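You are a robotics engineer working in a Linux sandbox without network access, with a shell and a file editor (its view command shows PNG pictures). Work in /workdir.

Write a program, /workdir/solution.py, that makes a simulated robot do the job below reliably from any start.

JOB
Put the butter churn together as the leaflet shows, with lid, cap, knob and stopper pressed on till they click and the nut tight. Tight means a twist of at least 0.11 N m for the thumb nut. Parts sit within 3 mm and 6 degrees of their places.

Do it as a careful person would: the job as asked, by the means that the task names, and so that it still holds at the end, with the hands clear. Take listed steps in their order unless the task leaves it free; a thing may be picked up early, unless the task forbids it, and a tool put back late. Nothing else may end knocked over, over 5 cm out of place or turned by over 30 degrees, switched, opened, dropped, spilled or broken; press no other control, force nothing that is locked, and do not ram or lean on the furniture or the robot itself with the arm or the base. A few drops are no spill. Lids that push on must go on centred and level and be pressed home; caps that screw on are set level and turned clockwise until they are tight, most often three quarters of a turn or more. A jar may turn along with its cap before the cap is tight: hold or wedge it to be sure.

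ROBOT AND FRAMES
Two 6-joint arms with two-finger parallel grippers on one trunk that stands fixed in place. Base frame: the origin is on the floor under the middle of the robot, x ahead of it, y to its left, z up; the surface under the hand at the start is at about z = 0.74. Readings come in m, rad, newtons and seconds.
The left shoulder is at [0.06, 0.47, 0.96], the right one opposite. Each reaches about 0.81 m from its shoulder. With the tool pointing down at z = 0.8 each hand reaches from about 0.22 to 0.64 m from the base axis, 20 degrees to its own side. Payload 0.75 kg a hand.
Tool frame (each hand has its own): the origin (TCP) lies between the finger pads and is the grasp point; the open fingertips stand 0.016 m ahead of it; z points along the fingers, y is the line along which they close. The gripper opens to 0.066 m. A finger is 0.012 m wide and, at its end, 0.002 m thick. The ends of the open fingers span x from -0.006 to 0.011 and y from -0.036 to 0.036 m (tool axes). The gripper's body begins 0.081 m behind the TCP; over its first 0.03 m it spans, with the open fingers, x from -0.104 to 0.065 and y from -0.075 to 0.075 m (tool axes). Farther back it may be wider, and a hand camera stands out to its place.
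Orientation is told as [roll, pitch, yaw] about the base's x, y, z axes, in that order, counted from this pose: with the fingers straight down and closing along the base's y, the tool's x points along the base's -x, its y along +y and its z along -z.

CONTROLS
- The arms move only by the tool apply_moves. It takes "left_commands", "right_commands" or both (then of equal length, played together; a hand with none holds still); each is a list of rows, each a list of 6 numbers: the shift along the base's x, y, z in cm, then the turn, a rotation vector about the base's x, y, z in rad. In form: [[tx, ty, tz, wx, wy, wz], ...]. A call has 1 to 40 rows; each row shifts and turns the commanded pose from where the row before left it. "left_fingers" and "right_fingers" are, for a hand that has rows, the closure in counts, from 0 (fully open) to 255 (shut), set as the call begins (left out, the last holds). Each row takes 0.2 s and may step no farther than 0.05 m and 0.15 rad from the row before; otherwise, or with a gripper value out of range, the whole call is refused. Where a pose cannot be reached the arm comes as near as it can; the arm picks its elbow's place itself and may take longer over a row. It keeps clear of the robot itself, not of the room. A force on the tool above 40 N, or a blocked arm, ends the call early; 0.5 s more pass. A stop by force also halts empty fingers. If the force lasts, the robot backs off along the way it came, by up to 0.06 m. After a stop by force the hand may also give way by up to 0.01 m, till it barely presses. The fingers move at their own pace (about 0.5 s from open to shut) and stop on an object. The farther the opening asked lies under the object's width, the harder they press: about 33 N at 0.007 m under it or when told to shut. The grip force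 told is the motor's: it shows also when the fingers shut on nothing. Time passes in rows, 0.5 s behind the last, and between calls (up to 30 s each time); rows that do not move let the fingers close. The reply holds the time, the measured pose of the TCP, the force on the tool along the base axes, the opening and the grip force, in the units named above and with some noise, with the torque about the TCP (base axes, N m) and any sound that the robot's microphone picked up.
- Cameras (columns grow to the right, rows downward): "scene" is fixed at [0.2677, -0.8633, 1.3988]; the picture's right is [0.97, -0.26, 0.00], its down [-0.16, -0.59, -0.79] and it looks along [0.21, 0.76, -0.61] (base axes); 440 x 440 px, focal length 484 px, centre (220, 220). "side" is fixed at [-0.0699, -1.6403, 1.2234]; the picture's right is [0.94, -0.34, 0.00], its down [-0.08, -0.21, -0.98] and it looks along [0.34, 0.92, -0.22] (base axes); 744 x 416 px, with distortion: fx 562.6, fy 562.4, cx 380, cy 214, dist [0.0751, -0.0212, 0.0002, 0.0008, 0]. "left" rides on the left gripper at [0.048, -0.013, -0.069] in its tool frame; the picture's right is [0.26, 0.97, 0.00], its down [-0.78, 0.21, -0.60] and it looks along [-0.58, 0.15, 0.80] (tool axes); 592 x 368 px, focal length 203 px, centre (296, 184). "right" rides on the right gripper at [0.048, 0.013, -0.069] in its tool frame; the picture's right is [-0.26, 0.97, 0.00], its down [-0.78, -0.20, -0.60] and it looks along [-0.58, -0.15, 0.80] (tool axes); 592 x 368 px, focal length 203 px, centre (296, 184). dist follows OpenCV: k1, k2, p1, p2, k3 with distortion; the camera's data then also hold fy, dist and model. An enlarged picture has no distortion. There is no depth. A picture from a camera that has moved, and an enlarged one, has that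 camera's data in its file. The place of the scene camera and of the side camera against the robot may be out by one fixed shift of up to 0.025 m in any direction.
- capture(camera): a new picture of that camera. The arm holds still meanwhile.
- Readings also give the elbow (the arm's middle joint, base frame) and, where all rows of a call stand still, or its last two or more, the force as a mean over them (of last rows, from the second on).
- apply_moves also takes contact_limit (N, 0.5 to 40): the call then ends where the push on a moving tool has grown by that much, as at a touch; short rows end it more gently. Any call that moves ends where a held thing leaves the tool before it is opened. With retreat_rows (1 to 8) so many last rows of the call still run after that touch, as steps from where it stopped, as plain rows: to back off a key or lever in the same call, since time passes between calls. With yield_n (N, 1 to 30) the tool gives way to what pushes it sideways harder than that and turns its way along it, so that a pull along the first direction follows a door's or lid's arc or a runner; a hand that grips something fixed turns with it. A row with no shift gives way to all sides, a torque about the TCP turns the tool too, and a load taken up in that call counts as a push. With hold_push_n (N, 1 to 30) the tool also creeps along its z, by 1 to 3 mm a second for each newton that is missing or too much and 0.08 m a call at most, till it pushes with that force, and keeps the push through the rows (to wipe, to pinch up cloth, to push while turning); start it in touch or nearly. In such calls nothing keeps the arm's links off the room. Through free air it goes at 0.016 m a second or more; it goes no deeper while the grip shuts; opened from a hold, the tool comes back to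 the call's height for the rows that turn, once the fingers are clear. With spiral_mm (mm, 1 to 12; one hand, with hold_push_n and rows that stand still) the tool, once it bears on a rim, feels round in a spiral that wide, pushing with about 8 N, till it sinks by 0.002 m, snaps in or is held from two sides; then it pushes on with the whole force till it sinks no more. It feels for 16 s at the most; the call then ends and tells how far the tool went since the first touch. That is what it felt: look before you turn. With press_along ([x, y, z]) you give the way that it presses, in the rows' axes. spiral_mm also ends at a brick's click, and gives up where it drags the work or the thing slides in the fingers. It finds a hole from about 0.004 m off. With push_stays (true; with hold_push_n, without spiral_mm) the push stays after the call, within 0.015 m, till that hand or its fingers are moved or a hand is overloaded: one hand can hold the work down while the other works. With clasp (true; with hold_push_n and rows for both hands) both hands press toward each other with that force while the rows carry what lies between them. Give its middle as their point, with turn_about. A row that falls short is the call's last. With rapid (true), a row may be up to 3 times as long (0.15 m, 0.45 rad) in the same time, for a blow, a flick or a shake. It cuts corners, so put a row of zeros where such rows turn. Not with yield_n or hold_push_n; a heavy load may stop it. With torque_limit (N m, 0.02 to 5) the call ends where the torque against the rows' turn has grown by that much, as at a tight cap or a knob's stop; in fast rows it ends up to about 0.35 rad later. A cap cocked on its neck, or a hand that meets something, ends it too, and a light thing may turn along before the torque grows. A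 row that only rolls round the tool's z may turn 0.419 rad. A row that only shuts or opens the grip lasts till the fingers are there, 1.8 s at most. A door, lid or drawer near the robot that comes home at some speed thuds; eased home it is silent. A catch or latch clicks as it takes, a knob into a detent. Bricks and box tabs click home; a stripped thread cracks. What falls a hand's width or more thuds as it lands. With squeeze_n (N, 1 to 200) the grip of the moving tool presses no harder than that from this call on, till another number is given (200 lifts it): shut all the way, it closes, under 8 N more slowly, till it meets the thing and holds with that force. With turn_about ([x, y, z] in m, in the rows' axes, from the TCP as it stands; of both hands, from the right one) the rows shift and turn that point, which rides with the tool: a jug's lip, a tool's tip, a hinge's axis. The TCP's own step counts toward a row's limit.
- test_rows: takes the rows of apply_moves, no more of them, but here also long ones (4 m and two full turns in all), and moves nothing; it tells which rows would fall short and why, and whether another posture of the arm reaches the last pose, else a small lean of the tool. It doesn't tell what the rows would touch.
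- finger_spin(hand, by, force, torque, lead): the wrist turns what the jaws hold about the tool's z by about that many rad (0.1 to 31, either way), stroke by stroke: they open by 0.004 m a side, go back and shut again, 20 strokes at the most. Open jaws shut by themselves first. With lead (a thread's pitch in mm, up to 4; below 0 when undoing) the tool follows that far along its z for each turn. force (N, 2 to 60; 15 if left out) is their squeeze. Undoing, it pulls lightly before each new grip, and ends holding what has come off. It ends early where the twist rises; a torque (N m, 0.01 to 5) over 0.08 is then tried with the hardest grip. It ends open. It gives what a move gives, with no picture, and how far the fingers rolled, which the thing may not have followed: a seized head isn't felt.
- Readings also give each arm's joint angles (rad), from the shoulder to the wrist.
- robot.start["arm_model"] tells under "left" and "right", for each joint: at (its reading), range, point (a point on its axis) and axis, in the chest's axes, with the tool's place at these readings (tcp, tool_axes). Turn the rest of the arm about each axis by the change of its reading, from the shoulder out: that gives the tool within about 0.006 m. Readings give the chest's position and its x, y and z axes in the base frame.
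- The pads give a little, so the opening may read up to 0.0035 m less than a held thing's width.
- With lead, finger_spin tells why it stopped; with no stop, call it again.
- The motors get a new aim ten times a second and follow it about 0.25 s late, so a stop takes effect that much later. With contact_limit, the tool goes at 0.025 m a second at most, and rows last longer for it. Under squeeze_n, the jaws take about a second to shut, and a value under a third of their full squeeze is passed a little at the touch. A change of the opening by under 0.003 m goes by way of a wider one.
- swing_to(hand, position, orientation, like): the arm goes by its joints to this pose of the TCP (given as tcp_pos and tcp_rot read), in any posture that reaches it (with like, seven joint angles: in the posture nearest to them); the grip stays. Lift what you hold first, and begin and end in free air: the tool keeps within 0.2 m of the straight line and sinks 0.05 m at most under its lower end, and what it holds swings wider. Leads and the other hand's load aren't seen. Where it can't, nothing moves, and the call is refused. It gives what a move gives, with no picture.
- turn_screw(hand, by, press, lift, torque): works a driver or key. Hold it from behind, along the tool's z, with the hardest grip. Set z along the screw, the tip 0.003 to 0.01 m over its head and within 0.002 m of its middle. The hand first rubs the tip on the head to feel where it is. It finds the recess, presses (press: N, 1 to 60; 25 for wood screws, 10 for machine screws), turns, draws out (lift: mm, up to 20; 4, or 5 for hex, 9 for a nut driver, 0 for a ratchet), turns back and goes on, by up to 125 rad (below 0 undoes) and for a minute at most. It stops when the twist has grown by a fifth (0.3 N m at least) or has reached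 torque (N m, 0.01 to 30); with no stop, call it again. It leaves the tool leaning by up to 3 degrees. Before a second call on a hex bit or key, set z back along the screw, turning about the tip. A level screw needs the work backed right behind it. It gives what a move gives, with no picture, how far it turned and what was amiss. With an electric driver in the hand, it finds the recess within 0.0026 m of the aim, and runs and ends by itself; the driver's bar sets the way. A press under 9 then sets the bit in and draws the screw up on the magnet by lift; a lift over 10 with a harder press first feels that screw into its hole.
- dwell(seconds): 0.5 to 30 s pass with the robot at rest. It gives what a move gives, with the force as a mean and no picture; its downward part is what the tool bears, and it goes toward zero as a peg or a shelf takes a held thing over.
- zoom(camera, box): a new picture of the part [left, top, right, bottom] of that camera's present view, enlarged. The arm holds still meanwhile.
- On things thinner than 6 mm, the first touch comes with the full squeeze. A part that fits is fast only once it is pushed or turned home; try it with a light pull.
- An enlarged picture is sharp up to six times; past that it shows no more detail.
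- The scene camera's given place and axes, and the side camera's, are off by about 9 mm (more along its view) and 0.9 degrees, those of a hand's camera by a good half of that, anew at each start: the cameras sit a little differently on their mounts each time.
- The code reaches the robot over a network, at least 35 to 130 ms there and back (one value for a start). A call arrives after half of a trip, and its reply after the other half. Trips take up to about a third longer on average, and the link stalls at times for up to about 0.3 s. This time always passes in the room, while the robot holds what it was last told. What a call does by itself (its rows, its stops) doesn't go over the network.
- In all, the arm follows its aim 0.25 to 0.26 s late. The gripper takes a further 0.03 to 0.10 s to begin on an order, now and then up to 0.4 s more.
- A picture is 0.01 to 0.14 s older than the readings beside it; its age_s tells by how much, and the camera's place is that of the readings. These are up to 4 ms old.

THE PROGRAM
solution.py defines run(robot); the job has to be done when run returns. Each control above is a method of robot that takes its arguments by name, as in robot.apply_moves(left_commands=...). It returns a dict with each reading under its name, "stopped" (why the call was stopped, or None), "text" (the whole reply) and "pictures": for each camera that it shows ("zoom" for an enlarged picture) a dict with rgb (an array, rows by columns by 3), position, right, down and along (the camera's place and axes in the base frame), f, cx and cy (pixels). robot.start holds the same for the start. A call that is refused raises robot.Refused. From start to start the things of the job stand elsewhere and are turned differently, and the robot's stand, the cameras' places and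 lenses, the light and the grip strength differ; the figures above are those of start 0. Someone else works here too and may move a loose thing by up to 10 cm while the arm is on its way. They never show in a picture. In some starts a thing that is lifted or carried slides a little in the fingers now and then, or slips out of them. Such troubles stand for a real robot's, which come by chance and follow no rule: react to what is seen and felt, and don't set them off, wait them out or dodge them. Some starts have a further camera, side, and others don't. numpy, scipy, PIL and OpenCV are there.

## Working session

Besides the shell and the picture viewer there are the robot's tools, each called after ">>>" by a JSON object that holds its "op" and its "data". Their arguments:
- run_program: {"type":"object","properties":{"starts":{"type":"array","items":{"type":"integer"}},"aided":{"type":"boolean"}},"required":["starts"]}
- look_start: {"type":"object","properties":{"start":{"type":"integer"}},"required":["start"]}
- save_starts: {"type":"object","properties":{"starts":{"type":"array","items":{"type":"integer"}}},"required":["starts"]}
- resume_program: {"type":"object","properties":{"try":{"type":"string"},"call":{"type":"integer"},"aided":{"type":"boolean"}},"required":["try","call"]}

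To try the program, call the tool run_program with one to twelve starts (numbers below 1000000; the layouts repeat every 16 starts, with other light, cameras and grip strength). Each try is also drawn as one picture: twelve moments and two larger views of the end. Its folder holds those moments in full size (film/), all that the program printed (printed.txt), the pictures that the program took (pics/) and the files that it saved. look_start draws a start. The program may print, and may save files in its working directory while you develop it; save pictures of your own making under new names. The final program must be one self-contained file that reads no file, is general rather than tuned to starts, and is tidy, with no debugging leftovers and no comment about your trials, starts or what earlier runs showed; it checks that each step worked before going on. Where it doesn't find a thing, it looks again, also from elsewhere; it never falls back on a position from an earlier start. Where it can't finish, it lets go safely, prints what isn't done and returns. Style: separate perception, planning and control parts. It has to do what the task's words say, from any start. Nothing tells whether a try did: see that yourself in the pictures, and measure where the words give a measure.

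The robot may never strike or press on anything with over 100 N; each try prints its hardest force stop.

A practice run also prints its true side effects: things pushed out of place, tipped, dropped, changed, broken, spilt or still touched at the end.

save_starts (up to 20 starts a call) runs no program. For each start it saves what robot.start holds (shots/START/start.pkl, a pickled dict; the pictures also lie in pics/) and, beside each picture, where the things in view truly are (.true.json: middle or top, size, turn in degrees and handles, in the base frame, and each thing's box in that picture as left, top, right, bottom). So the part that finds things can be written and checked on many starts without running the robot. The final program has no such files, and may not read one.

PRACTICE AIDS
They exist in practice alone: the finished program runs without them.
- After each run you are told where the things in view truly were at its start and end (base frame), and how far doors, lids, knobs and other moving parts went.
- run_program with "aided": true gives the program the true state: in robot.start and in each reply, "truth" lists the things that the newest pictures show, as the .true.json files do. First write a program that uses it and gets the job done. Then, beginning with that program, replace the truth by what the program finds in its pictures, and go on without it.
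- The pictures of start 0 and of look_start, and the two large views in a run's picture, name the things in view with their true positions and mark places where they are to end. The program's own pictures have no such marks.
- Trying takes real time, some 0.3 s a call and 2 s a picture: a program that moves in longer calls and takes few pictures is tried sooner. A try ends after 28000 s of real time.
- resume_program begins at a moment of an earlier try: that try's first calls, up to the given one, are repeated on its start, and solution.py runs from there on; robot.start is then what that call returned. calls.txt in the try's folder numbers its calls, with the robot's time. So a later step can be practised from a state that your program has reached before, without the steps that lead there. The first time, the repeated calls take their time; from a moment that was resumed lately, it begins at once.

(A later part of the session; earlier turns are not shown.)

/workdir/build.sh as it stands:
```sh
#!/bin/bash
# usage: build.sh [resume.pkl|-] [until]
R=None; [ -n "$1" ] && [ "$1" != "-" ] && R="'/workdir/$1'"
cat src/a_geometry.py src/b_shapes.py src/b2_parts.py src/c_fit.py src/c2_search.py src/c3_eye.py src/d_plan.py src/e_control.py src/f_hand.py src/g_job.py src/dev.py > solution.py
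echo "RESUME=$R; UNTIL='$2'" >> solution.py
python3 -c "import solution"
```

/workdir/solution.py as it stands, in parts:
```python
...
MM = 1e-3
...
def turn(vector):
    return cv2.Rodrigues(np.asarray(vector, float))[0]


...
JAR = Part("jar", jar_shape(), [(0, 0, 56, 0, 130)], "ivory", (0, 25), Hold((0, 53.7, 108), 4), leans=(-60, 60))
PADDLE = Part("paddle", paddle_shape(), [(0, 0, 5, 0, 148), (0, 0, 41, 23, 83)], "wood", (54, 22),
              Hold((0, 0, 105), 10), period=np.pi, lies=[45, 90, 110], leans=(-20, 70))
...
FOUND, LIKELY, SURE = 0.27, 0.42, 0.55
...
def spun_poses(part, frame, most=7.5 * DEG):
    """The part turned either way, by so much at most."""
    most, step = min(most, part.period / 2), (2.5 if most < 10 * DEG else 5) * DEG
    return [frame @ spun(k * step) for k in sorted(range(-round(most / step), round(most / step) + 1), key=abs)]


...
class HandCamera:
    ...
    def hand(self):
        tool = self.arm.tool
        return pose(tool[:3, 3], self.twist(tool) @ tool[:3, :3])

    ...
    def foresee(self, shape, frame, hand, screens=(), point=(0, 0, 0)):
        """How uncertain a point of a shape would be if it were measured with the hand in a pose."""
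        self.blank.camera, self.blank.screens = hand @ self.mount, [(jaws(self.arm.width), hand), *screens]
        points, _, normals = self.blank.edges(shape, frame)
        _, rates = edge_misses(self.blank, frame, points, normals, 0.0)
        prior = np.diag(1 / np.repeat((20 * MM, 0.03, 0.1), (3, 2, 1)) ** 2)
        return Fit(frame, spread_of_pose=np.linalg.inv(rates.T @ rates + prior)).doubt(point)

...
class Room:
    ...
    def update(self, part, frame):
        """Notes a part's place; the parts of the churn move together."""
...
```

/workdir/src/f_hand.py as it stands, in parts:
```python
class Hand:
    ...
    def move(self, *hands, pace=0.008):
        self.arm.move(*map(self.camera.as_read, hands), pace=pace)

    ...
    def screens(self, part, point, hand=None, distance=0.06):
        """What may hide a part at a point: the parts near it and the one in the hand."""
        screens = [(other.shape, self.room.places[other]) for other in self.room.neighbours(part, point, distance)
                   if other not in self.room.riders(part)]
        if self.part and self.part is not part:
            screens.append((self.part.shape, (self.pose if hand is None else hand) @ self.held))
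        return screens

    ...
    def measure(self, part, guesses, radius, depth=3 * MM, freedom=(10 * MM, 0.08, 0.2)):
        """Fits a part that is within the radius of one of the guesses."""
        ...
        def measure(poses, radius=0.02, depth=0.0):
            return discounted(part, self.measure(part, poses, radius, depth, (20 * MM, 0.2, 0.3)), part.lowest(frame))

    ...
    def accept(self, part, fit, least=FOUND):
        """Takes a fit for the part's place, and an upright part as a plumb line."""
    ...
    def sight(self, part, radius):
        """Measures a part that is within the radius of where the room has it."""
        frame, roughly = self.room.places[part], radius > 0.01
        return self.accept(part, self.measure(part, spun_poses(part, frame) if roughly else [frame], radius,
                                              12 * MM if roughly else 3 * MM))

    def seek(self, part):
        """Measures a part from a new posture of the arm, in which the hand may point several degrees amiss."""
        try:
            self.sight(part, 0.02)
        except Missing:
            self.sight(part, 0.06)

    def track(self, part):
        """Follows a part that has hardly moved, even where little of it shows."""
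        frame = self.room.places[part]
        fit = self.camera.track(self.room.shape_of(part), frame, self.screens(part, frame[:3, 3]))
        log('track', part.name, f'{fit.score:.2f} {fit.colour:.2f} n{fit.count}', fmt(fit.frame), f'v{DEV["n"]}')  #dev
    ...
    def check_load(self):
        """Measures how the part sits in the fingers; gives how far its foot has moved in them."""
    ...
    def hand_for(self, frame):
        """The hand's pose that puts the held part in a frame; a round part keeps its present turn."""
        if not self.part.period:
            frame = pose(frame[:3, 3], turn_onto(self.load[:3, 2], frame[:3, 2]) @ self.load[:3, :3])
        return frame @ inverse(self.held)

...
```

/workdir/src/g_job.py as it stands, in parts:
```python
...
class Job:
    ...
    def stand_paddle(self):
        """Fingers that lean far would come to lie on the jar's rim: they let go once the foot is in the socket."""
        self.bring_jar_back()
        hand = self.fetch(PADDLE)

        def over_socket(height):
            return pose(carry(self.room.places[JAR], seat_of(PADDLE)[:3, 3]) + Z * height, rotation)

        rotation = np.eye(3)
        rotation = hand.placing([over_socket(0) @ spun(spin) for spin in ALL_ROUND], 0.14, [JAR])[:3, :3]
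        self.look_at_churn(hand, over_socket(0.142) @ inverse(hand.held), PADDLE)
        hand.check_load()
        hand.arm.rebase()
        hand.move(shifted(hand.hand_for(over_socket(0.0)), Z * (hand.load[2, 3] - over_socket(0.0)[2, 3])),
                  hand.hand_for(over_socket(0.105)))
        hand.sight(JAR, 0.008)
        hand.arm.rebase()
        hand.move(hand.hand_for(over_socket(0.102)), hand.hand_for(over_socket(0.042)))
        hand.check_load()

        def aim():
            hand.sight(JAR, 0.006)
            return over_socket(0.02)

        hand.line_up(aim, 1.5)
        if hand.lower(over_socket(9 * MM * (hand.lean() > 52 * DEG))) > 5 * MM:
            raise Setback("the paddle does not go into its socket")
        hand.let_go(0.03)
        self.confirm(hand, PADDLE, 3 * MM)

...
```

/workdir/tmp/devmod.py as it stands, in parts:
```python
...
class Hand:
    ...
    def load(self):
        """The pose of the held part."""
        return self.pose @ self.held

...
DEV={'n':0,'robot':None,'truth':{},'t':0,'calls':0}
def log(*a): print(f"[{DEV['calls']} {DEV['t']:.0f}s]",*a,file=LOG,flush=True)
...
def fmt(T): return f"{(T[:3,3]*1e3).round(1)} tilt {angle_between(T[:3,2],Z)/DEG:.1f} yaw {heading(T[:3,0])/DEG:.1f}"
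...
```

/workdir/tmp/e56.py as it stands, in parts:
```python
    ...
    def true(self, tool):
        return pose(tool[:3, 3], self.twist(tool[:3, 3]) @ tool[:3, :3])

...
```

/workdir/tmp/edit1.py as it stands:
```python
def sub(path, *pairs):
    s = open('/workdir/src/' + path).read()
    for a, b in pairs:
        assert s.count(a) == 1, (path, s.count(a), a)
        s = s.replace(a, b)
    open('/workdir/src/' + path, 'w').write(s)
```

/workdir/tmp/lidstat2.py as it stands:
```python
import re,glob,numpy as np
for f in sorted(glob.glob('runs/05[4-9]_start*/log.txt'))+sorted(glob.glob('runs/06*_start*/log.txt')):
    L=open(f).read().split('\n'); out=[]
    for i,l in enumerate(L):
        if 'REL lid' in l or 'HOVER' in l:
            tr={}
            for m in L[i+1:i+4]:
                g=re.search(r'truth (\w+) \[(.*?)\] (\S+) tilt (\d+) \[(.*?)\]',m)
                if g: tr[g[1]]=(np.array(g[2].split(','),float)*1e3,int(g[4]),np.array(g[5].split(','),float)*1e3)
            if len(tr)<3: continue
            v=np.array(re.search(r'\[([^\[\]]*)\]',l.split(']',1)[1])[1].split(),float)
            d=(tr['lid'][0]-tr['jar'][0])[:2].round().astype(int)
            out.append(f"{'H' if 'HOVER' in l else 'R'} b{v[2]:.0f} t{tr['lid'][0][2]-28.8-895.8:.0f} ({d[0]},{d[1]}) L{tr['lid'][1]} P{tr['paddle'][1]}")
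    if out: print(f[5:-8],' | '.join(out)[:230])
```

```bash
cd /workdir/tmp && cat > e71.py <<'EOF'
from edit1 import sub
sub('f_hand.py',
 ('''        frame, roughly = self.room.places[part], radius > 0.01
        return self.accept(part, self.measure(part, spun_poses(part, frame) if roughly else [frame], radius,
                                              12 * MM if roughly else 3 * MM))
''', '''        frame, roughly = self.room.places[part], radius > 0.01
        if self.part is PADDLE and self.camera.foresee(part.shape, frame, self.pose,
                                                       self.screens(part, frame[:3, 3])) > 0.6 * MM:
            return self.glimpse(part, radius)
        return self.accept(part, self.measure(part, spun_poses(part, frame) if roughly else [frame], radius,
                                              12 * MM if roughly else 3 * MM))

    def glimpse(self, part, radius):
        """Where leaning fingers hide all but scraps of a part, these can tell its place at best, not its turn."""
        fit = self.measure(part, [self.room.places[part]], radius, 0.0, (3 * MM, 0.004, 0.003))
        log('glimpse', part.name, f'{fit.score:.2f} {fit.colour:.2f} n{fit.count}', fmt(fit.frame), f'v{DEV["n"]}')  #dev
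        if fit.merit > LIKELY:
            self.room.update(part, fit.frame)
        return self.room.places[part]
'''),
)
sub('g_job.py',
 ('''        hand.move(hand.hand_for(over_socket(0.102)), hand.hand_for(over_socket(0.042)))
        hand.check_load()
''', '''        hand.move(hand.hand_for(over_socket(0.102)), hand.hand_for(over_socket(0.042)))
        hand.check_load()
        hand.sight(JAR, 0.015)
'''),
)
EOF
python3 e71.py && cd .. && ./build.sh - ''; cat tmp/exp_fall.py >> solution.py; echo "SEED=1; FALLS=3; NUDGE=False" >> solution.py; python3 -c "import solution"
```

```text
(no output)
```

>>> {"op": "run_program", "data": {"starts": [149,146,154,155,156,157,158,159], "aided": true}}

```text
start 149: the program ran to its end; ended at 538 s after 301 calls; force stops 0; side effects: none; picture: runs/059_start149/film.png
truly, at the start (base frame, m): churn jar middle [0.4, -0.065, 0.805], turned 91.0 degrees; churn paddle middle [0.506, 0.089, 0.814], turned 30.0 degrees; small gear middle [0.643, -0.385, 0.753], turned 85.0 degrees; crank wheel middle [0.435, -0.434, 0.771], turned -58.0 degrees; churn lid middle [0.516, 0.373, 0.777], turned -101.0 degrees; shaft cap middle [0.441, -0.338, 0.754], turned 63.0 degrees; thumb nut middle [0.642, -0.492, 0.754], turned -78.0 degrees; crank knob middle [0.6, -0.003, 0.756], turned 149.0 degrees; filler stopper middle [0.695, -0.327, 0.759], turned -175.0 degrees; parts board middle [0.559, -0.371, 0.744], turned -86.0 degrees; red tape gun middle [0.441, 0.877, 0.769], turned 10.0 degrees; parts board middle [0.567, 0.295, 0.753], turned -90.0 degrees
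truly, at the end (base frame, m): churn jar middle [0.271, -0.003, 0.805], turned 106.0 degrees; churn paddle middle [0.271, -0.003, 0.822], turned 103.0 degrees; small gear middle [0.643, -0.385, 0.753], turned 85.0 degrees; crank wheel middle [0.435, -0.434, 0.771], turned -58.0 degrees; churn lid middle [0.271, -0.003, 0.891], turned -176.0 degrees; shaft cap middle [0.441, -0.338, 0.754], turned 63.0 degrees; thumb nut middle [0.642, -0.492, 0.754], turned -78.0 degrees; crank knob middle [0.6, -0.003, 0.756], turned 149.0 degrees; filler stopper middle [0.695, -0.327, 0.759], turned -175.0 degrees; parts board middle [0.559, -0.371, 0.744], turned -86.0 degrees; parts board middle [0.567, 0.295, 0.753], turned -90.0 degrees

start 146: the program ran to its end; ended at 619 s after 380 calls; force stops 0; side effects: none; picture: runs/059_start146/film.png
truly, at the start (base frame, m): churn jar middle [0.478, -0.152, 0.805], turned 96.0 degrees; churn paddle middle [0.625, -0.029, 0.814], turned 91.0 degrees; small gear middle [0.569, -0.163, 0.745], turned 171.0 degrees; crank wheel middle [0.631, -0.504, 0.771], turned -131.0 degrees; churn lid middle [0.492, 0.31, 0.777], turned 45.0 degrees; shaft cap middle [0.527, -0.529, 0.754], turned 119.0 degrees; thumb nut middle [0.484, -0.46, 0.754], turned -9.0 degrees; crank knob middle [0.788, -0.417, 0.756], turned -24.0 degrees; filler stopper middle [0.42, -0.397, 0.759], turned -57.0 degrees; parts board middle [0.534, 0.222, 0.753], turned -106.0 degrees
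truly, at the end (base frame, m): churn jar middle [0.269, 0.008, 0.805], turned 121.0 degrees; churn paddle middle [0.269, 0.008, 0.822], turned -91.0 degrees; small gear middle [0.568, -0.163, 0.745], turned 168.0 degrees; crank wheel middle [0.631, -0.504, 0.771], turned -131.0 degrees; churn lid middle [0.269, 0.008, 0.891], turned -178.0 degrees; shaft cap middle [0.527, -0.529, 0.754], turned 119.0 degrees; thumb nut middle [0.484, -0.46, 0.754], turned -9.0 degrees; crank knob middle [0.788, -0.417, 0.756], turned -24.0 degrees; filler stopper middle [0.42, -0.397, 0.759], turned -57.0 degrees; parts board middle [0.557, -0.481, 0.744], turned -84.0 degrees; red tape gun middle [0.441, 0.777, 0.769], turned 10.0 degrees
trying again, as the paddle does not go into its socket

start 154: the program ran to its end; ended at 528 s after 315 calls; force stops 0; side effects: none; picture: runs/059_start154/film.png
truly, at the start (base frame, m): churn jar middle [0.5, 0.012, 0.805], turned -163.0 degrees; churn paddle middle [0.663, -0.073, 0.814], turned 122.0 degrees; small gear middle [0.611, -0.354, 0.753], turned -53.0 degrees; crank wheel middle [0.451, -0.476, 0.771], turned 164.0 degrees; churn lid middle [0.496, 0.22, 0.777], turned 105.0 degrees; shaft cap middle [0.732, -0.41, 0.754], turned -107.0 degrees; thumb nut middle [0.578, -0.217, 0.754], turned 12.0 degrees; crank knob middle [0.518, -0.222, 0.764], turned 87.0 degrees; filler stopper middle [0.552, -0.408, 0.759], turned 166.0 degrees; parts board middle [0.609, -0.363, 0.744], turned -94.0 degrees
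truly, at the end (base frame, m): churn jar middle [0.272, -0.004, 0.805], turned 173.0 degrees; churn paddle middle [0.271, -0.004, 0.822], turned 120.0 degrees; small gear middle [0.611, -0.354, 0.753], turned -53.0 degrees; crank wheel middle [0.451, -0.476, 0.771], turned 164.0 degrees; churn lid middle [0.272, -0.004, 0.891], turned -179.0 degrees; shaft cap middle [0.732, -0.41, 0.754], turned -107.0 degrees; thumb nut middle [0.578, -0.217, 0.754], turned 12.0 degrees; crank knob middle [0.518, -0.222, 0.764], turned 87.0 degrees; filler stopper middle [0.552, -0.408, 0.759], turned 166.0 degrees; parts board middle [0.609, -0.363, 0.744], turned -94.0 degrees

start 155: the program ran to its end; ended at 520 s after 313 calls; force stops 0; side effects: none; picture: runs/059_start155/film.png
truly, at the start (base frame, m): churn jar middle [0.397, -0.079, 0.805], turned -15.0 degrees; churn paddle middle [0.447, 0.072, 0.814], turned -37.0 degrees; small gear middle [0.639, -0.443, 0.753], turned -93.0 degrees; crank wheel middle [0.539, -0.476, 0.771], turned 8.0 degrees; churn lid middle [0.415, 0.362, 0.777], turned 139.0 degrees; shaft cap middle [0.567, -0.303, 0.754], turned -68.0 degrees; thumb nut middle [0.426, -0.357, 0.754], turned 32.0 degrees; crank knob middle [0.561, 0.085, 0.756], turned 167.0 degrees; filler stopper middle [0.733, -0.383, 0.752], turned -144.0 degrees; parts board middle [0.572, -0.337, 0.744], turned -90.0 degrees
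truly, at the end (base frame, m): churn jar middle [0.274, 0.002, 0.805], turned 4.0 degrees; churn paddle middle [0.274, 0.002, 0.822], turned 45.0 degrees; small gear middle [0.639, -0.443, 0.753], turned -93.0 degrees; crank wheel middle [0.539, -0.476, 0.771], turned 8.0 degrees; churn lid middle [0.274, 0.002, 0.891], turned -178.0 degrees; shaft cap middle [0.567, -0.303, 0.754], turned -68.0 degrees; thumb nut middle [0.426, -0.357, 0.754], turned 32.0 degrees; crank knob middle [0.561, 0.085, 0.756], turned 167.0 degrees; filler stopper middle [0.733, -0.383, 0.752], turned -144.0 degrees; parts board middle [0.537, 0.3, 0.753], turned -91.0 degrees; parts board middle [0.572, -0.337, 0.744], turned -90.0 degrees

start 156: the program ran to its end; ended at 560 s after 333 calls; force stops 0; side effects: none; picture: runs/059_start156/film.png
truly, at the start (base frame, m): churn jar middle [0.504, 0.036, 0.805], turned -143.0 degrees; churn paddle middle [0.586, 0.393, 0.822], turned 170.0 degrees; small gear middle [0.463, -0.389, 0.753], turned -38.0 degrees; crank wheel middle [0.567, -0.54, 0.765], turned -55.0 degrees; churn lid middle [0.442, 0.372, 0.777], turned 112.0 degrees; shaft cap middle [0.635, -0.129, 0.746], turned 125.0 degrees; thumb nut middle [0.682, -0.42, 0.754], turned -143.0 degrees; crank knob middle [0.447, -0.099, 0.756], turned 84.0 degrees; filler stopper middle [0.601, -0.329, 0.759], turned -166.0 degrees; parts board middle [0.543, 0.299, 0.753], turned -96.0 degrees; parts board middle [0.553, -0.361, 0.744], turned -86.0 degrees
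truly, at the end (base frame, m): churn jar middle [0.277, 0.007, 0.805], turned -166.0 degrees; churn paddle middle [0.277, 0.007, 0.822], turned 179.0 degrees; small gear middle [0.463, -0.389, 0.753], turned -38.0 degrees; crank wheel middle [0.567, -0.54, 0.765], turned -55.0 degrees; churn lid middle [0.277, 0.007, 0.891], turned -180.0 degrees; shaft cap middle [0.635, -0.129, 0.746], turned 125.0 degrees; thumb nut middle [0.682, -0.42, 0.754], turned -143.0 degrees; crank knob middle [0.447, -0.099, 0.756], turned 84.0 degrees; filler stopper middle [0.601, -0.329, 0.759], turned -166.0 degrees; parts board middle [0.553, -0.361, 0.744], turned -86.0 degrees; parts board middle [0.543, 0.299, 0.753], turned -96.0 degrees

start 157: the program ran to its end; ended at 485 s after 290 calls; force stops 0; side effects: none; picture: runs/059_start157/film.png
truly, at the start (base frame, m): churn jar middle [0.517, 0.014, 0.805], turned -95.0 degrees; churn paddle middle [0.618, 0.369, 0.822], turned 123.0 degrees; small gear middle [0.439, -0.256, 0.753], turned 36.0 degrees; crank wheel middle [0.452, -0.473, 0.771], turned -33.0 degrees; churn lid middle [0.475, 0.239, 0.777], turned 83.0 degrees; shaft cap middle [0.529, -0.081, 0.746], turned -43.0 degrees; thumb nut middle [0.58, -0.419, 0.754], turned -176.0 degrees; crank knob middle [0.423, -0.119, 0.756], turned 2.0 degrees; filler stopper middle [0.687, -0.209, 0.759], turned 23.0 degrees; parts board middle [0.555, 0.296, 0.753], turned -86.0 degrees; parts board middle [0.572, -0.337, 0.744], turned -90.0 degrees
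truly, at the end (base frame, m): churn jar middle [0.271, -0.007, 0.805], turned -118.0 degrees; churn paddle middle [0.271, -0.007, 0.822], turned -105.0 degrees; small gear middle [0.439, -0.256, 0.753], turned 36.0 degrees; crank wheel middle [0.452, -0.473, 0.771], turned -33.0 degrees; churn lid middle [0.271, -0.007, 0.891], turned 179.0 degrees; shaft cap middle [0.529, -0.081, 0.746], turned -43.0 degrees; thumb nut middle [0.58, -0.419, 0.754], turned -176.0 degrees; crank knob middle [0.423, -0.119, 0.756], turned 2.0 degrees; filler stopper middle [0.687, -0.209, 0.759], turned 23.0 degrees; parts board middle [0.572, -0.337, 0.744], turned -90.0 degrees; parts board middle [0.555, 0.296, 0.753], turned -86.0 degrees

start 158: the program ran to its end; ended at 731 s after 421 calls; force stops 0; side effects: none; picture: runs/059_start158/film.png
truly, at the start (base frame, m): churn jar middle [0.587, 0.033, 0.805], turned -116.0 degrees; churn paddle middle [0.436, 0.137, 0.814], turned 115.0 degrees; small gear middle [0.466, -0.046, 0.745], turned -100.0 degrees; crank wheel middle [0.508, -0.397, 0.769], turned 3.0 degrees; churn lid middle [0.414, 0.425, 0.777], turned -89.0 degrees; shaft cap middle [0.639, -0.147, 0.754], turned 75.0 degrees; thumb nut middle [0.513, -0.152, 0.754], turned 10.0 degrees; crank knob middle [0.595, -0.105, 0.764], turned 34.0 degrees; filler stopper middle [0.621, -0.314, 0.759], turned -110.0 degrees; checked cloth middle [0.387, -0.745, 0.754]; muslin middle [0.575, -0.717, 0.755]; parts board middle [0.545, 0.395, 0.753], turned -87.0 degrees
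truly, at the end (base frame, m): churn jar middle [0.276, -0.003, 0.805], turned -153.0 degrees; churn paddle middle [0.277, -0.003, 0.822], turned 180.0 degrees; small gear middle [0.466, -0.046, 0.745], turned -100.0 degrees; crank wheel middle [0.508, -0.397, 0.769], turned 3.0 degrees; churn lid middle [0.276, -0.003, 0.891], turned -179.0 degrees; shaft cap middle [0.639, -0.147, 0.754], turned 75.0 degrees; thumb nut middle [0.513, -0.152, 0.754], turned 10.0 degrees; crank knob middle [0.595, -0.105, 0.764], turned 34.0 degrees; filler stopper middle [0.621, -0.314, 0.759], turned -110.0 degrees; parts board middle [0.545, 0.412, 0.753], turned -85.0 degrees; checked cloth middle [0.387, -0.745, 0.754]
trying again, as stopped in row 20 (left hand): the held thing left the tool; the commanded pose is now the measured one

start 159: the program ran to its end; ended at 724 s after 405 calls; force stops 0; side effects: none; picture: runs/059_start159/film.png
truly, at the start (base frame, m): churn jar middle [0.622, 0.053, 0.805], turned -4.0 degrees; churn paddle middle [0.486, 0.102, 0.814], turned -89.0 degrees; small gear middle [0.415, -0.082, 0.751], turned -159.0 degrees; crank wheel middle [0.589, -0.339, 0.771], turned 152.0 degrees; churn lid middle [0.541, 0.465, 0.777], turned -119.0 degrees; shaft cap middle [0.471, -0.218, 0.754], turned -38.0 degrees; thumb nut middle [0.498, -0.375, 0.754], turned 17.0 degrees; crank knob middle [0.599, -0.165, 0.764], turned 171.0 degrees; filler stopper middle [0.416, -0.38, 0.759], turned 54.0 degrees; parts board middle [0.554, -0.24, 0.744], turned -94.0 degrees
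truly, at the end (base frame, m): churn jar middle [0.272, 0.001, 0.805], turned -37.0 degrees; churn paddle middle [0.272, 0.001, 0.822], turned -120.0 degrees; small gear middle [0.415, -0.082, 0.751], turned -159.0 degrees; crank wheel middle [0.589, -0.339, 0.771], turned 152.0 degrees; churn lid middle [0.272, 0.001, 0.892], turned 180.0 degrees; shaft cap middle [0.471, -0.218, 0.754], turned -38.0 degrees; thumb nut middle [0.498, -0.375, 0.754], turned 17.0 degrees; crank knob middle [0.599, -0.165, 0.764], turned 171.0 degrees; filler stopper middle [0.416, -0.38, 0.759], turned 54.0 degrees; parts board middle [0.526, 0.446, 0.753], turned -69.0 degrees; checked cloth middle [0.387, -0.745, 0.754]
```

```bash
cd /workdir && cp final_052.py solution.py; for s in 149 146 154 155 156 157 158 159; do echo "--- $s"; grep -h "RESULT\|SETBACK" runs/059_start$s/log.txt | cut -c1-130; echo "glimpses: $(grep -c glimpse runs/059_start$s/log.txt)"; done; python3 tmp/lidstat2.py | grep ^059
```

```text
--- 149
[114 187s] RESULT [0.496, 0.077, 0.767] -8.0 tilt 110 ok 85s
[182 319s] RESULT [0.496, -0.029, 0.782] 171.0 tilt 58 ok 92s
[250 447s] RESULT [0.39, 0.054, 0.783] 2.0 tilt 57 ok 91s
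glimpses: 6
--- 146
[115 178s] RESULT [0.582, -0.21, 0.767] -151.0 tilt 110 ok 75s
[225 376s] SETBACK the paddle does not go into its socket 
[249 412s] RESULT [0.492, 0.126, 0.775] -129.0 tilt 110 ok 174s
[324 518s] RESULT [0.488, 0.032, 0.782] -116.0 tilt 58 ok 68s
glimpses: 5
--- 154
[112 182s] RESULT [0.596, -0.017, 0.767] 29.0 tilt 110 ok 81s
[215 368s] RESULT [0.451, -0.072, 0.767] 79.0 tilt 110 ok 140s
[235 402s] RESULT no place
glimpses: 4
--- 155
[115 169s] RESULT [0.505, 0.103, 0.771] 145.0 tilt 90 ok 71s
[193 309s] RESULT [0.434, 0.045, 0.782] 46.0 tilt 58 ok 86s
[257 419s] RESULT [0.396, -0.032, 0.782] -53.0 tilt 58 ok 68s
glimpses: 3
--- 156
[135 198s] RESULT [0.524, 0.269, 0.778] -108.0 tilt 112 ok 93s
[155 235s] RESULT no place
[278 460s] RESULT [0.645, 0.531, 0.767] -42.0 tilt 110 ok 146s
glimpses: 4
--- 157
[155 264s] RESULT [0.66, 0.336, 0.775] 32.0 tilt 110 ok 160s
[173 298s] RESULT no place
[211 350s] RESULT no place
glimpses: 3
--- 158
[110 168s] RESULT [0.374, 0.224, 0.771] -112.0 tilt 90 ok 58s
[190 322s] SETBACK stopped in row 20 (left hand): the held thing left the tool; the commanded pose is now the measured one 
[262 436s] RESULT [0.379, -0.014, 0.771] 123.0 tilt 90 ok 227s
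[367 638s] RESULT [0.365, 0.011, 0.767] 110.0 tilt 110 ok 155s
glimpses: 3
--- 159
[143 250s] RESULT [0.437, 0.028, 0.767] -23.0 tilt 110 ok 136s
[247 461s] RESULT [0.38, -0.02, 0.771] 116.0 tilt 90 ok 162s
[352 634s] RESULT [0.345, 0.265, 0.767] -126.0 tilt 110 ok 136s
glimpses: 9
059_start146 H b8 t6 (-2,2) L1 P0 | R b-14 t-16 (1,-1) L0 P0 | H b3 t-25 (-1,1) L0 P1 | R b-5 t-33 (1,-1) L0 P0
059_start149 H b5 t3 (0,-3) L1 P0 | R b-14 t-17 (2,-3) L1 P1 | H b4 t-24 (2,0) L0 P1 | R b-5 t-33 (0,-1) L1 P0
059_start154 H b6 t5 (-1,3) L0 P0 | R b-18 t-20 (0,1) L0 P0 | H b5 t-23 (0,1) L0 P0 | R b-5 t-33 (0,0) L0 P0
059_start155 H b6 t4 (-3,1) L1 P0 | R b-17 t-20 (-1,1) L1 P0 | H b6 t-22 (-1,2) L0 P0 | R b-5 t-33 (0,-1) L0 P0
059_start156 H b6 t4 (-2,0) L1 P0 | R b-18 t-20 (0,1) L0 P0 | H b6 t-23 (1,0) L0 P0 | R b-4 t-33 (0,0) L1 P0
059_start157 H b7 t4 (-2,1) L1 P0 | R b-19 t-21 (1,2) L1 P1 | H b3 t-25 (1,2) L0 P1 | R b-5 t-33 (1,0) L1 P0
059_start158 H b6 t5 (-1,-2) L1 P0 | R b-18 t-20 (2,-1) L0 P0 | H b3 t-24 (1,-1) L0 P0 | R b-6 t-33 (1,-1) L0 P0
059_start159 H b9 t7 (0,0) L0 P0 | R b-20 t-22 (1,0) L0 P0 | H b6 t-23 (1,0) L0 P0 | R b-5 t-33 (0,0) L1 P0
```

```bash
cd /workdir && grep -h -A3 '"parts board"' shots/15/pics/*scene.true.json 2>/dev/null | head -5; python3 - <<'EOF'
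import json,glob
for f in glob.glob('shots/15/**/*scene*.true.json',recursive=True):
    d=json.load(open(f)); d=d if isinstance(d,list) else d.get('things',d)
    print([(t.get('centre') or t.get('middle'),t.get('yaw')) for t in d if 'board' in t['name']])
EOF
cp -r src src_060 && ./build.sh - '' && echo built
```

```text
{"time_s": 0.0, "things": [{"name": "churn jar", "centre": [0.622, 0.053, 0.805], "size": [0.111, 0.111, 0.13], "yaw": -4.0, "tilt": 0, "foot_top_z": [0.74, 0.87], "box": [290, 181, 346, 252]}, {"name": "churn paddle", "centre": [0.486, 0.102, 0.814], "size": [0.082, 0.082, 0.148], "yaw": -89.0, "tilt": 0, "foot_top_z": [0.74, 0.888], "box": [249, 165, 282, 214]}, {"name": "small gear", "centre": [0.415, -0.082, 0.751], "size": [0.027, 0.027, 0.01], "yaw": -159.0, "tilt": 31, "foot_top_z": [0.738, 0.764], "box": [209, 247, 221, 256]}, {"name": "crank wheel", "centre": [0.589, -0.339, 0.771], "size": [0.086, 0.055, 0.046], "yaw": 152.0, "tilt": 0, "foot_top_z": [0.748, 0.794], "box": [241, 348, 281, 395]}, {"name": "churn lid", "centre": [0.541, 0.465, 0.777], "size": [0.116, 0.116, 0.058], "yaw": -119.0, "tilt": 0, "foot_top_z": [0.748, 0.805], "box": [290, 125, 328, 148]}, {"name": "shaft cap", "centre": [0.471, -0.218, 0.754], "size": [0.016, 0.016, 0.013], "yaw": -38.0, "tilt": 0, "foot_top_z": [0.748, 0.761], "box": [216, 299, 223, 308]}, {"name": "thumb nut", "centre": [0.498, -0.375, 0.754], "size": [0.027, 0.026, 0.012], "yaw": 17.0, "tilt": 0, "foot_top_z": [0.748, 0.76], "box": [199, 367, 214, 384]}, {"name": "crank knob", "centre": [0.599, -0.165, 0.764], "size": [0.019, 0.019, 0.032], "yaw": 171.0, "tilt": 0, "foot_top_z": [0.748, 0.78], "box": [280, 289, 291, 305]}, {"name": "filler stopper", "centre": [0.416, -0.38, 0.759], "size": [0.026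, 0.026, 0.022], "yaw": 54.0, "tilt": 0, "foot_top_z": [0.748, 0.77], "box": [156, 354, 170, 370]}, {"name": "parts board", "centre": [0.554, -0.24, 0.744], "size": [0.3, 0.3, 0.008], "yaw": -94.0, "tilt": 0, "foot_top_z": [0.74, 0.748], "box": [156, 254, 342, 425]}]}
[([0.554, -0.24, 0.744], -94.0)]
built
```

>>> {"op": "run_program", "data": {"starts": [160,161,162,163,164,165,166,167,168,169,170,171], "aided": true}}

```text
start 160: the program ran to its end; ended at 1105 s after 621 calls; force stops 0; side effects: none; picture: runs/060_start160/film.png
truly, at the start (base frame, m): churn jar middle [0.438, -0.024, 0.805], turned 177.0 degrees; churn paddle middle [0.423, 0.212, 0.822], turned 142.0 degrees; small gear middle [0.576, -0.279, 0.753], turned -115.0 degrees; crank wheel middle [0.628, -0.395, 0.771], turned 19.0 degrees; churn lid middle [0.442, 0.406, 0.777], turned -101.0 degrees; shaft cap middle [0.461, -0.371, 0.754], turned 146.0 degrees; thumb nut middle [0.622, -0.189, 0.754], turned 154.0 degrees; crank knob middle [0.658, -0.096, 0.756], turned -125.0 degrees; filler stopper middle [0.559, -0.525, 0.751], turned -61.0 degrees; parts board middle [0.572, -0.337, 0.744], turned -90.0 degrees; parts board middle [0.535, 0.319, 0.753], turned -84.0 degrees
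truly, at the end (base frame, m): churn jar middle [0.272, -0.006, 0.805], turned -167.0 degrees; churn paddle middle [0.272, -0.006, 0.822], turned 107.0 degrees; small gear middle [0.272, -0.006, 0.883], turned -73.0 degrees; crank wheel middle [0.245, -0.019, 0.901], turned -43.0 degrees; churn lid middle [0.272, -0.006, 0.891], turned -176.0 degrees; shaft cap middle [0.272, -0.006, 0.895], turned -163.0 degrees; thumb nut middle [0.234, -0.008, 0.915], turned 88.0 degrees; crank knob middle [0.271, -0.043, 0.923], turned 101.0 degrees; filler stopper middle [0.305, -0.003, 0.889], turned -11.0 degrees; parts board middle [0.535, 0.319, 0.753], turned -84.0 degrees; parts board middle [0.572, -0.337, 0.744], turned -90.0 degrees
trying again, as the nut has slid in the fingers
the nut bears a twist of 0.32 N m
the churn is put together

start 161: the program ran to its end; ended at 1148 s after 659 calls; force stops 0; side effects: none; picture: runs/060_start161/film.png
truly, at the start (base frame, m): churn jar middle [0.62, -0.094, 0.805], turned -51.0 degrees; churn paddle middle [0.465, -0.034, 0.814], turned 102.0 degrees; small gear middle [0.471, -0.328, 0.753], turned 141.0 degrees; crank wheel middle [0.661, -0.487, 0.771], turned -104.0 degrees; churn lid middle [0.44, 0.326, 0.777], turned 58.0 degrees; shaft cap middle [0.607, -0.575, 0.754], turned 28.0 degrees; thumb nut middle [0.42, -0.29, 0.751], turned -47.0 degrees; crank knob middle [0.657, -0.208, 0.756], turned 104.0 degrees; filler stopper middle [0.642, -0.347, 0.759], turned 122.0 degrees; parts board middle [0.555, -0.455, 0.744], turned -93.0 degrees; parts board middle [0.537, 0.21, 0.753], turned -92.0 degrees
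truly, at the end (base frame, m): churn jar middle [0.265, -0.011, 0.805], turned -25.0 degrees; churn paddle middle [0.265, -0.011, 0.822], turned 126.0 degrees; small gear middle [0.265, -0.011, 0.883], turned 132.0 degrees; crank wheel middle [0.24, -0.025, 0.901], turned -36.0 degrees; churn lid middle [0.265, -0.011, 0.891], turned -173.0 degrees; shaft cap middle [0.265, -0.011, 0.895], turned 110.0 degrees; thumb nut middle [0.227, -0.016, 0.915], turned -7.0 degrees; crank knob middle [0.268, -0.046, 0.923], turned -53.0 degrees; filler stopper middle [0.299, -0.007, 0.889], turned 158.0 degrees; parts board middle [0.555, -0.455, 0.744], turned -93.0 degrees
trying again, as stopped in row 7 (right hand): the held thing left the tool; the commanded pose is now the measured one
trying again, as stopped in row 4 (right hand): the held thing left the tool; the commanded pose is now the measured one
the nut bears a twist of 0.26 N m
the churn is put together

start 162: the program ran to its end; ended at 1011 s after 576 calls; force stops 0; side effects: none; picture: runs/060_start162/film.png
truly, at the start (base frame, m): churn jar middle [0.478, -0.152, 0.805], turned 96.0 degrees; churn paddle middle [0.625, -0.029, 0.814], turned 92.0 degrees; small gear middle [0.569, -0.162, 0.745], turned 171.0 degrees; crank wheel middle [0.632, -0.504, 0.771], turned -131.0 degrees; churn lid middle [0.492, 0.31, 0.777], turned 45.0 degrees; shaft cap middle [0.527, -0.529, 0.754], turned 119.0 degrees; thumb nut middle [0.484, -0.459, 0.754], turned -9.0 degrees; crank knob middle [0.788, -0.416, 0.756], turned -24.0 degrees; filler stopper middle [0.42, -0.396, 0.759], turned -57.0 degrees; parts board middle [0.534, 0.222, 0.753], turned -106.0 degrees
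truly, at the end (base frame, m): churn jar middle [0.262, 0.004, 0.805], turned 131.0 degrees; churn paddle middle [0.262, 0.004, 0.822], turned -160.0 degrees; small gear middle [0.262, 0.004, 0.883], turned -68.0 degrees; crank wheel middle [0.232, -0.013, 0.902], turned -62.0 degrees; churn lid middle [0.262, 0.004, 0.892], turned -175.0 degrees; shaft cap middle [0.262, 0.004, 0.895], turned -176.0 degrees; thumb nut middle [0.225, 0.001, 0.916], turned 132.0 degrees; crank knob middle [0.249, -0.044, 0.924], turned -141.0 degrees; filler stopper middle [0.296, 0.007, 0.89], turned -9.0 degrees; parts board middle [0.557, -0.48, 0.744], turned -84.0 degrees
the nut bears a twist of 0.33 N m
the churn is put together

start 163: the program ran to its end; ended at 1126 s after 654 calls; force stops 0; side effects: none; picture: runs/060_start163/film.png
truly, at the start (base frame, m): churn jar middle [0.397, 0.076, 0.805], turned 124.0 degrees; churn paddle middle [0.642, 0.29, 0.822], turned 9.0 degrees; small gear middle [0.561, -0.293, 0.753], turned 34.0 degrees; crank wheel middle [0.711, -0.268, 0.771], turned -158.0 degrees; churn lid middle [0.463, 0.386, 0.777], turned -175.0 degrees; shaft cap middle [0.642, -0.16, 0.754], turned -116.0 degrees; thumb nut middle [0.565, -0.147, 0.754], turned -143.0 degrees; crank knob middle [0.641, 0.087, 0.756], turned 166.0 degrees; filler stopper middle [0.586, -0.361, 0.759], turned 24.0 degrees; checked cloth middle [0.387, -0.745, 0.754]; parts board middle [0.539, 0.411, 0.753], turned -81.0 degrees; muslin middle [0.575, -0.717, 0.755]
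truly, at the end (base frame, m): churn jar middle [0.272, 0.0, 0.805], turned 116.0 degrees; churn paddle middle [0.272, 0.0, 0.822], turned -40.0 degrees; small gear middle [0.272, 0.0, 0.883], turned 140.0 degrees; crank wheel middle [0.245, 0.009, 0.901], turned 49.0 degrees; churn lid middle [0.272, 0.0, 0.891], turned -176.0 degrees; shaft cap middle [0.272, 0.0, 0.895], turned 67.0 degrees; thumb nut middle [0.235, -0.002, 0.915], turned -96.0 degrees; crank knob middle [0.268, 0.036, 0.923], turned -25.0 degrees; filler stopper middle [0.306, 0.002, 0.889], turned 12.0 degrees; parts board middle [0.539, 0.411, 0.753], turned -81.0 degrees; checked cloth middle [0.387, -0.745, 0.754]
trying again, as the gear is not where it was
the nut bears a twist of 0.27 N m
the churn is put together

start 164: the program ran to its end; ended at 1051 s after 605 calls; force stops 0; side effects: none; picture: runs/060_start164/film.png
truly, at the start (base frame, m): churn jar middle [0.438, -0.094, 0.805], turned 179.0 degrees; churn paddle middle [0.615, 0.005, 0.814], turned 43.0 degrees; small gear middle [0.587, -0.335, 0.753], turned -98.0 degrees; crank wheel middle [0.742, -0.347, 0.763], turned -171.0 degrees; churn lid middle [0.48, 0.356, 0.777], turned -36.0 degrees; shaft cap middle [0.566, -0.117, 0.746], turned -109.0 degrees; thumb nut middle [0.409, -0.221, 0.754], turned 61.0 degrees; crank knob middle [0.622, -0.123, 0.756], turned -123.0 degrees; filler stopper middle [0.452, -0.373, 0.759], turned -175.0 degrees; parts board middle [0.539, -0.356, 0.744], turned -98.0 degrees
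truly, at the end (base frame, m): churn jar middle [0.273, -0.009, 0.805], turned -164.0 degrees; churn paddle middle [0.273, -0.009, 0.822], turned 132.0 degrees; small gear middle [0.273, -0.009, 0.883], turned -138.0 degrees; crank wheel middle [0.247, -0.022, 0.901], turned -39.0 degrees; churn lid middle [0.273, -0.009, 0.891], turned -176.0 degrees; shaft cap middle [0.273, -0.009, 0.895], turned 92.0 degrees; thumb nut middle [0.235, -0.012, 0.915], turned -144.0 degrees; crank knob middle [0.274, -0.044, 0.923], turned 75.0 degrees; filler stopper middle [0.307, -0.007, 0.889], turned -154.0 degrees; parts board middle [0.539, -0.356, 0.744], turned -98.0 degrees; parts board middle [0.556, 0.277, 0.753], turned -94.0 degrees
trying again, as the lid is not where it was
the nut bears a twist of 0.48 N m
the churn is put together

start 165: the program ran to its end; ended at 1029 s after 591 calls; force stops 0; side effects: none; picture: runs/060_start165/film.png
truly, at the start (base frame, m): churn jar middle [0.4, -0.065, 0.805], turned 91.0 degrees; churn paddle middle [0.506, 0.089, 0.814], turned 30.0 degrees; small gear middle [0.643, -0.385, 0.753], turned 85.0 degrees; crank wheel middle [0.435, -0.434, 0.771], turned -58.0 degrees; churn lid middle [0.516, 0.373, 0.777], turned -101.0 degrees; shaft cap middle [0.441, -0.338, 0.754], turned 63.0 degrees; thumb nut middle [0.642, -0.492, 0.754], turned -78.0 degrees; crank knob middle [0.6, -0.003, 0.756], turned 149.0 degrees; filler stopper middle [0.695, -0.327, 0.759], turned -175.0 degrees; parts board middle [0.559, -0.371, 0.744], turned -86.0 degrees
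truly, at the end (base frame, m): churn jar middle [0.267, -0.005, 0.805], turned 117.0 degrees; churn paddle middle [0.267, -0.005, 0.822], turned 5.0 degrees; small gear middle [0.267, -0.005, 0.883], turned 95.0 degrees; crank wheel middle [0.241, -0.017, 0.901], turned -34.0 degrees; churn lid middle [0.267, -0.005, 0.891], turned -175.0 degrees; thumb nut middle [0.229, -0.009, 0.915], turned 64.0 degrees; crank knob middle [0.271, -0.037, 0.923], turned -39.0 degrees; filler stopper middle [0.3, -0.002, 0.889], turned 12.0 degrees; parts board middle [0.559, -0.371, 0.744], turned -86.0 degrees; parts board middle [0.567, 0.295, 0.753], turned -90.0 degrees
trying again, as the jar is not where it was
the nut bears a twist of 0.26 N m
the churn is put together

start 166: the program ran to its end; ended at 1229 s after 680 calls; force stops 0; side effects: none; picture: runs/060_start166/film.png
truly, at the start (base frame, m): churn jar middle [0.572, -0.01, 0.805], turned -92.0 degrees; churn paddle middle [0.587, 0.163, 0.822], turned -116.0 degrees; small gear middle [0.462, 0.017, 0.745], turned 86.0 degrees; crank wheel middle [0.537, -0.386, 0.771], turned -161.0 degrees; churn lid middle [0.511, 0.284, 0.777], turned 75.0 degrees; shaft cap middle [0.368, -0.457, 0.746], turned -175.0 degrees; thumb nut middle [0.541, -0.165, 0.754], turned 0.0 degrees; crank knob middle [0.504, -0.128, 0.756], turned 161.0 degrees; filler stopper middle [0.622, -0.417, 0.759], turned -58.0 degrees; parts board middle [0.559, 0.299, 0.753], turned -90.0 degrees; parts board middle [0.572, -0.287, 0.744], turned -90.0 degrees
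truly, at the end (base frame, m): churn jar middle [0.268, -0.006, 0.805], turned -76.0 degrees; churn paddle middle [0.268, -0.006, 0.822], turned -148.0 degrees; small gear middle [0.268, -0.006, 0.883], turned -148.0 degrees; crank wheel middle [0.24, -0.019, 0.901], turned -51.0 degrees; churn lid middle [0.268, -0.006, 0.891], turned -178.0 degrees; shaft cap middle [0.268, -0.006, 0.895], turned -72.0 degrees; thumb nut middle [0.23, -0.007, 0.915], turned 146.0 degrees; crank knob middle [0.262, -0.047, 0.923], turned -178.0 degrees; filler stopper middle [0.302, -0.004, 0.889], turned -70.0 degrees; parts board middle [0.56, 0.299, 0.753], turned -90.0 degrees; parts board middle [0.572, -0.287, 0.744], turned -90.0 degrees; checked cloth middle [0.387, -0.795, 0.754]
trying again, as the gear is in the way
trying again, as the lid is not where it was
trying again, as the wheel has slid in the fingers
trying again, as stopped in row 40 (right hand): the held thing left the tool; the commanded pose is now the measured one
the nut bears a twist of 0.26 N m
the churn is put together

start 167: the program ran to its end; ended at 1035 s after 577 calls; force stops 0; side effects: none; picture: runs/060_start167/film.png
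truly, at the start (base frame, m): churn jar middle [0.607, 0.099, 0.805], turned 126.0 degrees; churn paddle middle [0.53, 0.265, 0.822], turned -121.0 degrees; small gear middle [0.545, -0.135, 0.753], turned 2.0 degrees; crank wheel middle [0.646, -0.332, 0.771], turned 24.0 degrees; churn lid middle [0.653, 0.424, 0.777], turned -90.0 degrees; shaft cap middle [0.385, -0.019, 0.746], turned 31.0 degrees; thumb nut middle [0.532, -0.304, 0.754], turned 154.0 degrees; crank knob middle [0.435, -0.094, 0.764], turned -74.0 degrees; filler stopper middle [0.572, -0.385, 0.752], turned -3.0 degrees; parts board middle [0.536, -0.224, 0.744], turned -78.0 degrees
truly, at the end (base frame, m): churn jar middle [0.276, 0.004, 0.805], turned 91.0 degrees; churn paddle middle [0.276, 0.004, 0.822], turned -163.0 degrees; small gear middle [0.276, 0.004, 0.883], turned 17.0 degrees; crank wheel middle [0.25, -0.009, 0.902], turned -41.0 degrees; churn lid middle [0.276, 0.004, 0.892], turned -175.0 degrees; shaft cap middle [0.276, 0.004, 0.895], turned 42.0 degrees; thumb nut middle [0.238, 0.001, 0.916], turned -79.0 degrees; crank knob middle [0.276, -0.033, 0.924], turned -53.0 degrees; filler stopper middle [0.31, 0.007, 0.89], turned -43.0 degrees; checked cloth middle [0.387, -0.745, 0.754]; parts board middle [0.572, 0.373, 0.753], turned -90.0 degrees
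the nut bears a twist of 0.26 N m
the churn is put together

start 168: the program ran to its end; ended at 1012 s after 555 calls; force stops 0; side effects: none; picture: runs/060_start168/film.png
truly, at the start (base frame, m): churn jar middle [0.429, 0.103, 0.805], turned -63.0 degrees; churn paddle middle [0.57, 0.241, 0.822], turned -3.0 degrees; small gear middle [0.557, -0.203, 0.753], turned 137.0 degrees; crank wheel middle [0.746, -0.21, 0.766], turned 42.0 degrees; churn lid middle [0.601, 0.376, 0.777], turned 110.0 degrees; shaft cap middle [0.532, -0.272, 0.754], turned -166.0 degrees; thumb nut middle [0.451, -0.297, 0.754], turned 45.0 degrees; crank knob middle [0.563, 0.079, 0.756], turned -148.0 degrees; filler stopper middle [0.59, -0.355, 0.759], turned 17.0 degrees; parts board middle [0.572, -0.237, 0.744], turned -90.0 degrees
truly, at the end (base frame, m): churn jar middle [0.272, -0.009, 0.805], turned -78.0 degrees; churn paddle middle [0.272, -0.009, 0.822], turned -41.0 degrees; small gear middle [0.272, -0.009, 0.883], turned 139.0 degrees; crank wheel middle [0.244, 0.0, 0.901], turned 50.0 degrees; churn lid middle [0.272, -0.009, 0.891], turned -177.0 degrees; shaft cap middle [0.272, -0.009, 0.895], turned -104.0 degrees; thumb nut middle [0.234, -0.011, 0.915], turned 168.0 degrees; crank knob middle [0.266, 0.028, 0.923], turned -6.0 degrees; filler stopper middle [0.306, -0.007, 0.889], turned 2.0 degrees; checked cloth middle [0.387, -0.745, 0.754]; parts board middle [0.566, 0.354, 0.753], turned -89.0 degrees
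the nut bears a twist of 0.33 N m
the churn is put together

start 169: the program ran to its end; ended at 1038 s after 591 calls; force stops 0; side effects: none; picture: runs/060_start169/film.png
truly, at the start (base frame, m): churn jar middle [0.491, 0.114, 0.805], turned -38.0 degrees; churn paddle middle [0.59, 0.279, 0.822], turned -155.0 degrees; small gear middle [0.679, 0.17, 0.745], turned 120.0 degrees; crank wheel middle [0.612, -0.336, 0.771], turned -129.0 degrees; churn lid middle [0.604, 0.442, 0.777], turned -37.0 degrees; shaft cap middle [0.399, -0.016, 0.746], turned -150.0 degrees; thumb nut middle [0.609, -0.211, 0.754], turned -110.0 degrees; crank knob middle [0.527, -0.217, 0.764], turned -120.0 degrees; filler stopper middle [0.41, -0.309, 0.759], turned -4.0 degrees; parts board middle [0.551, -0.234, 0.744], turned -92.0 degrees
truly, at the end (base frame, m): churn jar middle [0.274, -0.003, 0.805], turned -62.0 degrees; churn paddle middle [0.274, -0.003, 0.822], turned 168.0 degrees; small gear middle [0.273, -0.003, 0.883], turned -12.0 degrees; crank wheel middle [0.246, -0.016, 0.901], turned -47.0 degrees; churn lid middle [0.274, -0.003, 0.891], turned -177.0 degrees; shaft cap middle [0.274, -0.003, 0.895], turned -150.0 degrees; thumb nut middle [0.236, -0.005, 0.915], turned -165.0 degrees; crank knob middle [0.271, -0.042, 0.923], turned -91.0 degrees; filler stopper middle [0.308, -0.001, 0.889], turned 15.0 degrees; parts board middle [0.539, 0.406, 0.753], turned -99.0 degrees; checked cloth middle [0.387, -0.745, 0.754]
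the nut bears a twist of 0.29 N m
the churn is put together

start 170: the program ran to its end; ended at 997 s after 562 calls; force stops 0; side effects: none; picture: runs/060_start170/film.png
truly, at the start (base frame, m): churn jar middle [0.5, 0.012, 0.805], turned -163.0 degrees; churn paddle middle [0.663, -0.073, 0.814], turned 122.0 degrees; small gear middle [0.611, -0.354, 0.753], turned -53.0 degrees; crank wheel middle [0.451, -0.476, 0.771], turned 164.0 degrees; churn lid middle [0.496, 0.22, 0.777], turned 105.0 degrees; shaft cap middle [0.732, -0.41, 0.754], turned -107.0 degrees; thumb nut middle [0.578, -0.217, 0.754], turned 12.0 degrees; crank knob middle [0.518, -0.222, 0.764], turned 87.0 degrees; filler stopper middle [0.552, -0.408, 0.759], turned 166.0 degrees; parts board middle [0.609, -0.363, 0.744], turned -94.0 degrees
truly, at the end (base frame, m): churn jar middle [0.264, -0.007, 0.805], turned -179.0 degrees; churn paddle middle [0.264, -0.007, 0.822], turned -101.0 degrees; small gear middle [0.264, -0.007, 0.883], turned -101.0 degrees; crank wheel middle [0.236, -0.02, 0.901], turned -47.0 degrees; churn lid middle [0.264, -0.007, 0.891], turned -177.0 degrees; shaft cap middle [0.264, -0.007, 0.895], turned 105.0 degrees; thumb nut middle [0.226, -0.009, 0.915], turned 138.0 degrees; crank knob middle [0.261, -0.046, 0.923], turned 129.0 degrees; filler stopper middle [0.298, -0.006, 0.889], turned -162.0 degrees; parts board middle [0.609, -0.363, 0.744], turned -94.0 degrees
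the nut bears a twist of 0.25 N m
the churn is put together

start 171: the program ran to its end; ended at 1135 s after 636 calls; force stops 0; side effects: none; picture: runs/060_start171/film.png
truly, at the start (base frame, m): churn jar middle [0.397, -0.079, 0.805], turned -15.0 degrees; churn paddle middle [0.447, 0.072, 0.814], turned -37.0 degrees; small gear middle [0.639, -0.443, 0.753], turned -93.0 degrees; crank wheel middle [0.539, -0.476, 0.771], turned 8.0 degrees; churn lid middle [0.415, 0.362, 0.777], turned 139.0 degrees; shaft cap middle [0.567, -0.303, 0.754], turned -68.0 degrees; thumb nut middle [0.426, -0.357, 0.754], turned 32.0 degrees; crank knob middle [0.561, 0.085, 0.756], turned 167.0 degrees; filler stopper middle [0.733, -0.383, 0.752], turned -144.0 degrees; parts board middle [0.572, -0.337, 0.744], turned -90.0 degrees; parts board middle [0.537, 0.3, 0.753], turned -91.0 degrees
truly, at the end (base frame, m): churn jar middle [0.26, -0.009, 0.805], turned -7.0 degrees; churn paddle middle [0.26, -0.009, 0.822], turned -59.0 degrees; small gear middle [0.26, -0.009, 0.883], turned -59.0 degrees; crank wheel middle [0.23, 0.001, 0.902], turned 61.0 degrees; churn lid middle [0.26, -0.009, 0.892], turned -176.0 degrees; shaft cap middle [0.26, -0.009, 0.895], turned -31.0 degrees; thumb nut middle [0.222, -0.012, 0.916], turned 103.0 degrees; crank knob middle [0.247, 0.032, 0.924], turned -42.0 degrees; filler stopper middle [0.294, -0.007, 0.89], turned 89.0 degrees; parts board middle [0.537, 0.3, 0.753], turned -91.0 degrees; parts board middle [0.571, -0.337, 0.744], turned -90.0 degrees
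trying again, as stopped in row 4 (right hand): the held thing left the tool; the commanded pose is now the measured one
trying again, as stopped in row 9 (right hand): the held thing left the tool; the commanded pose is now the measured one
the nut bears a twist of 0.29 N m
the churn is put together
```

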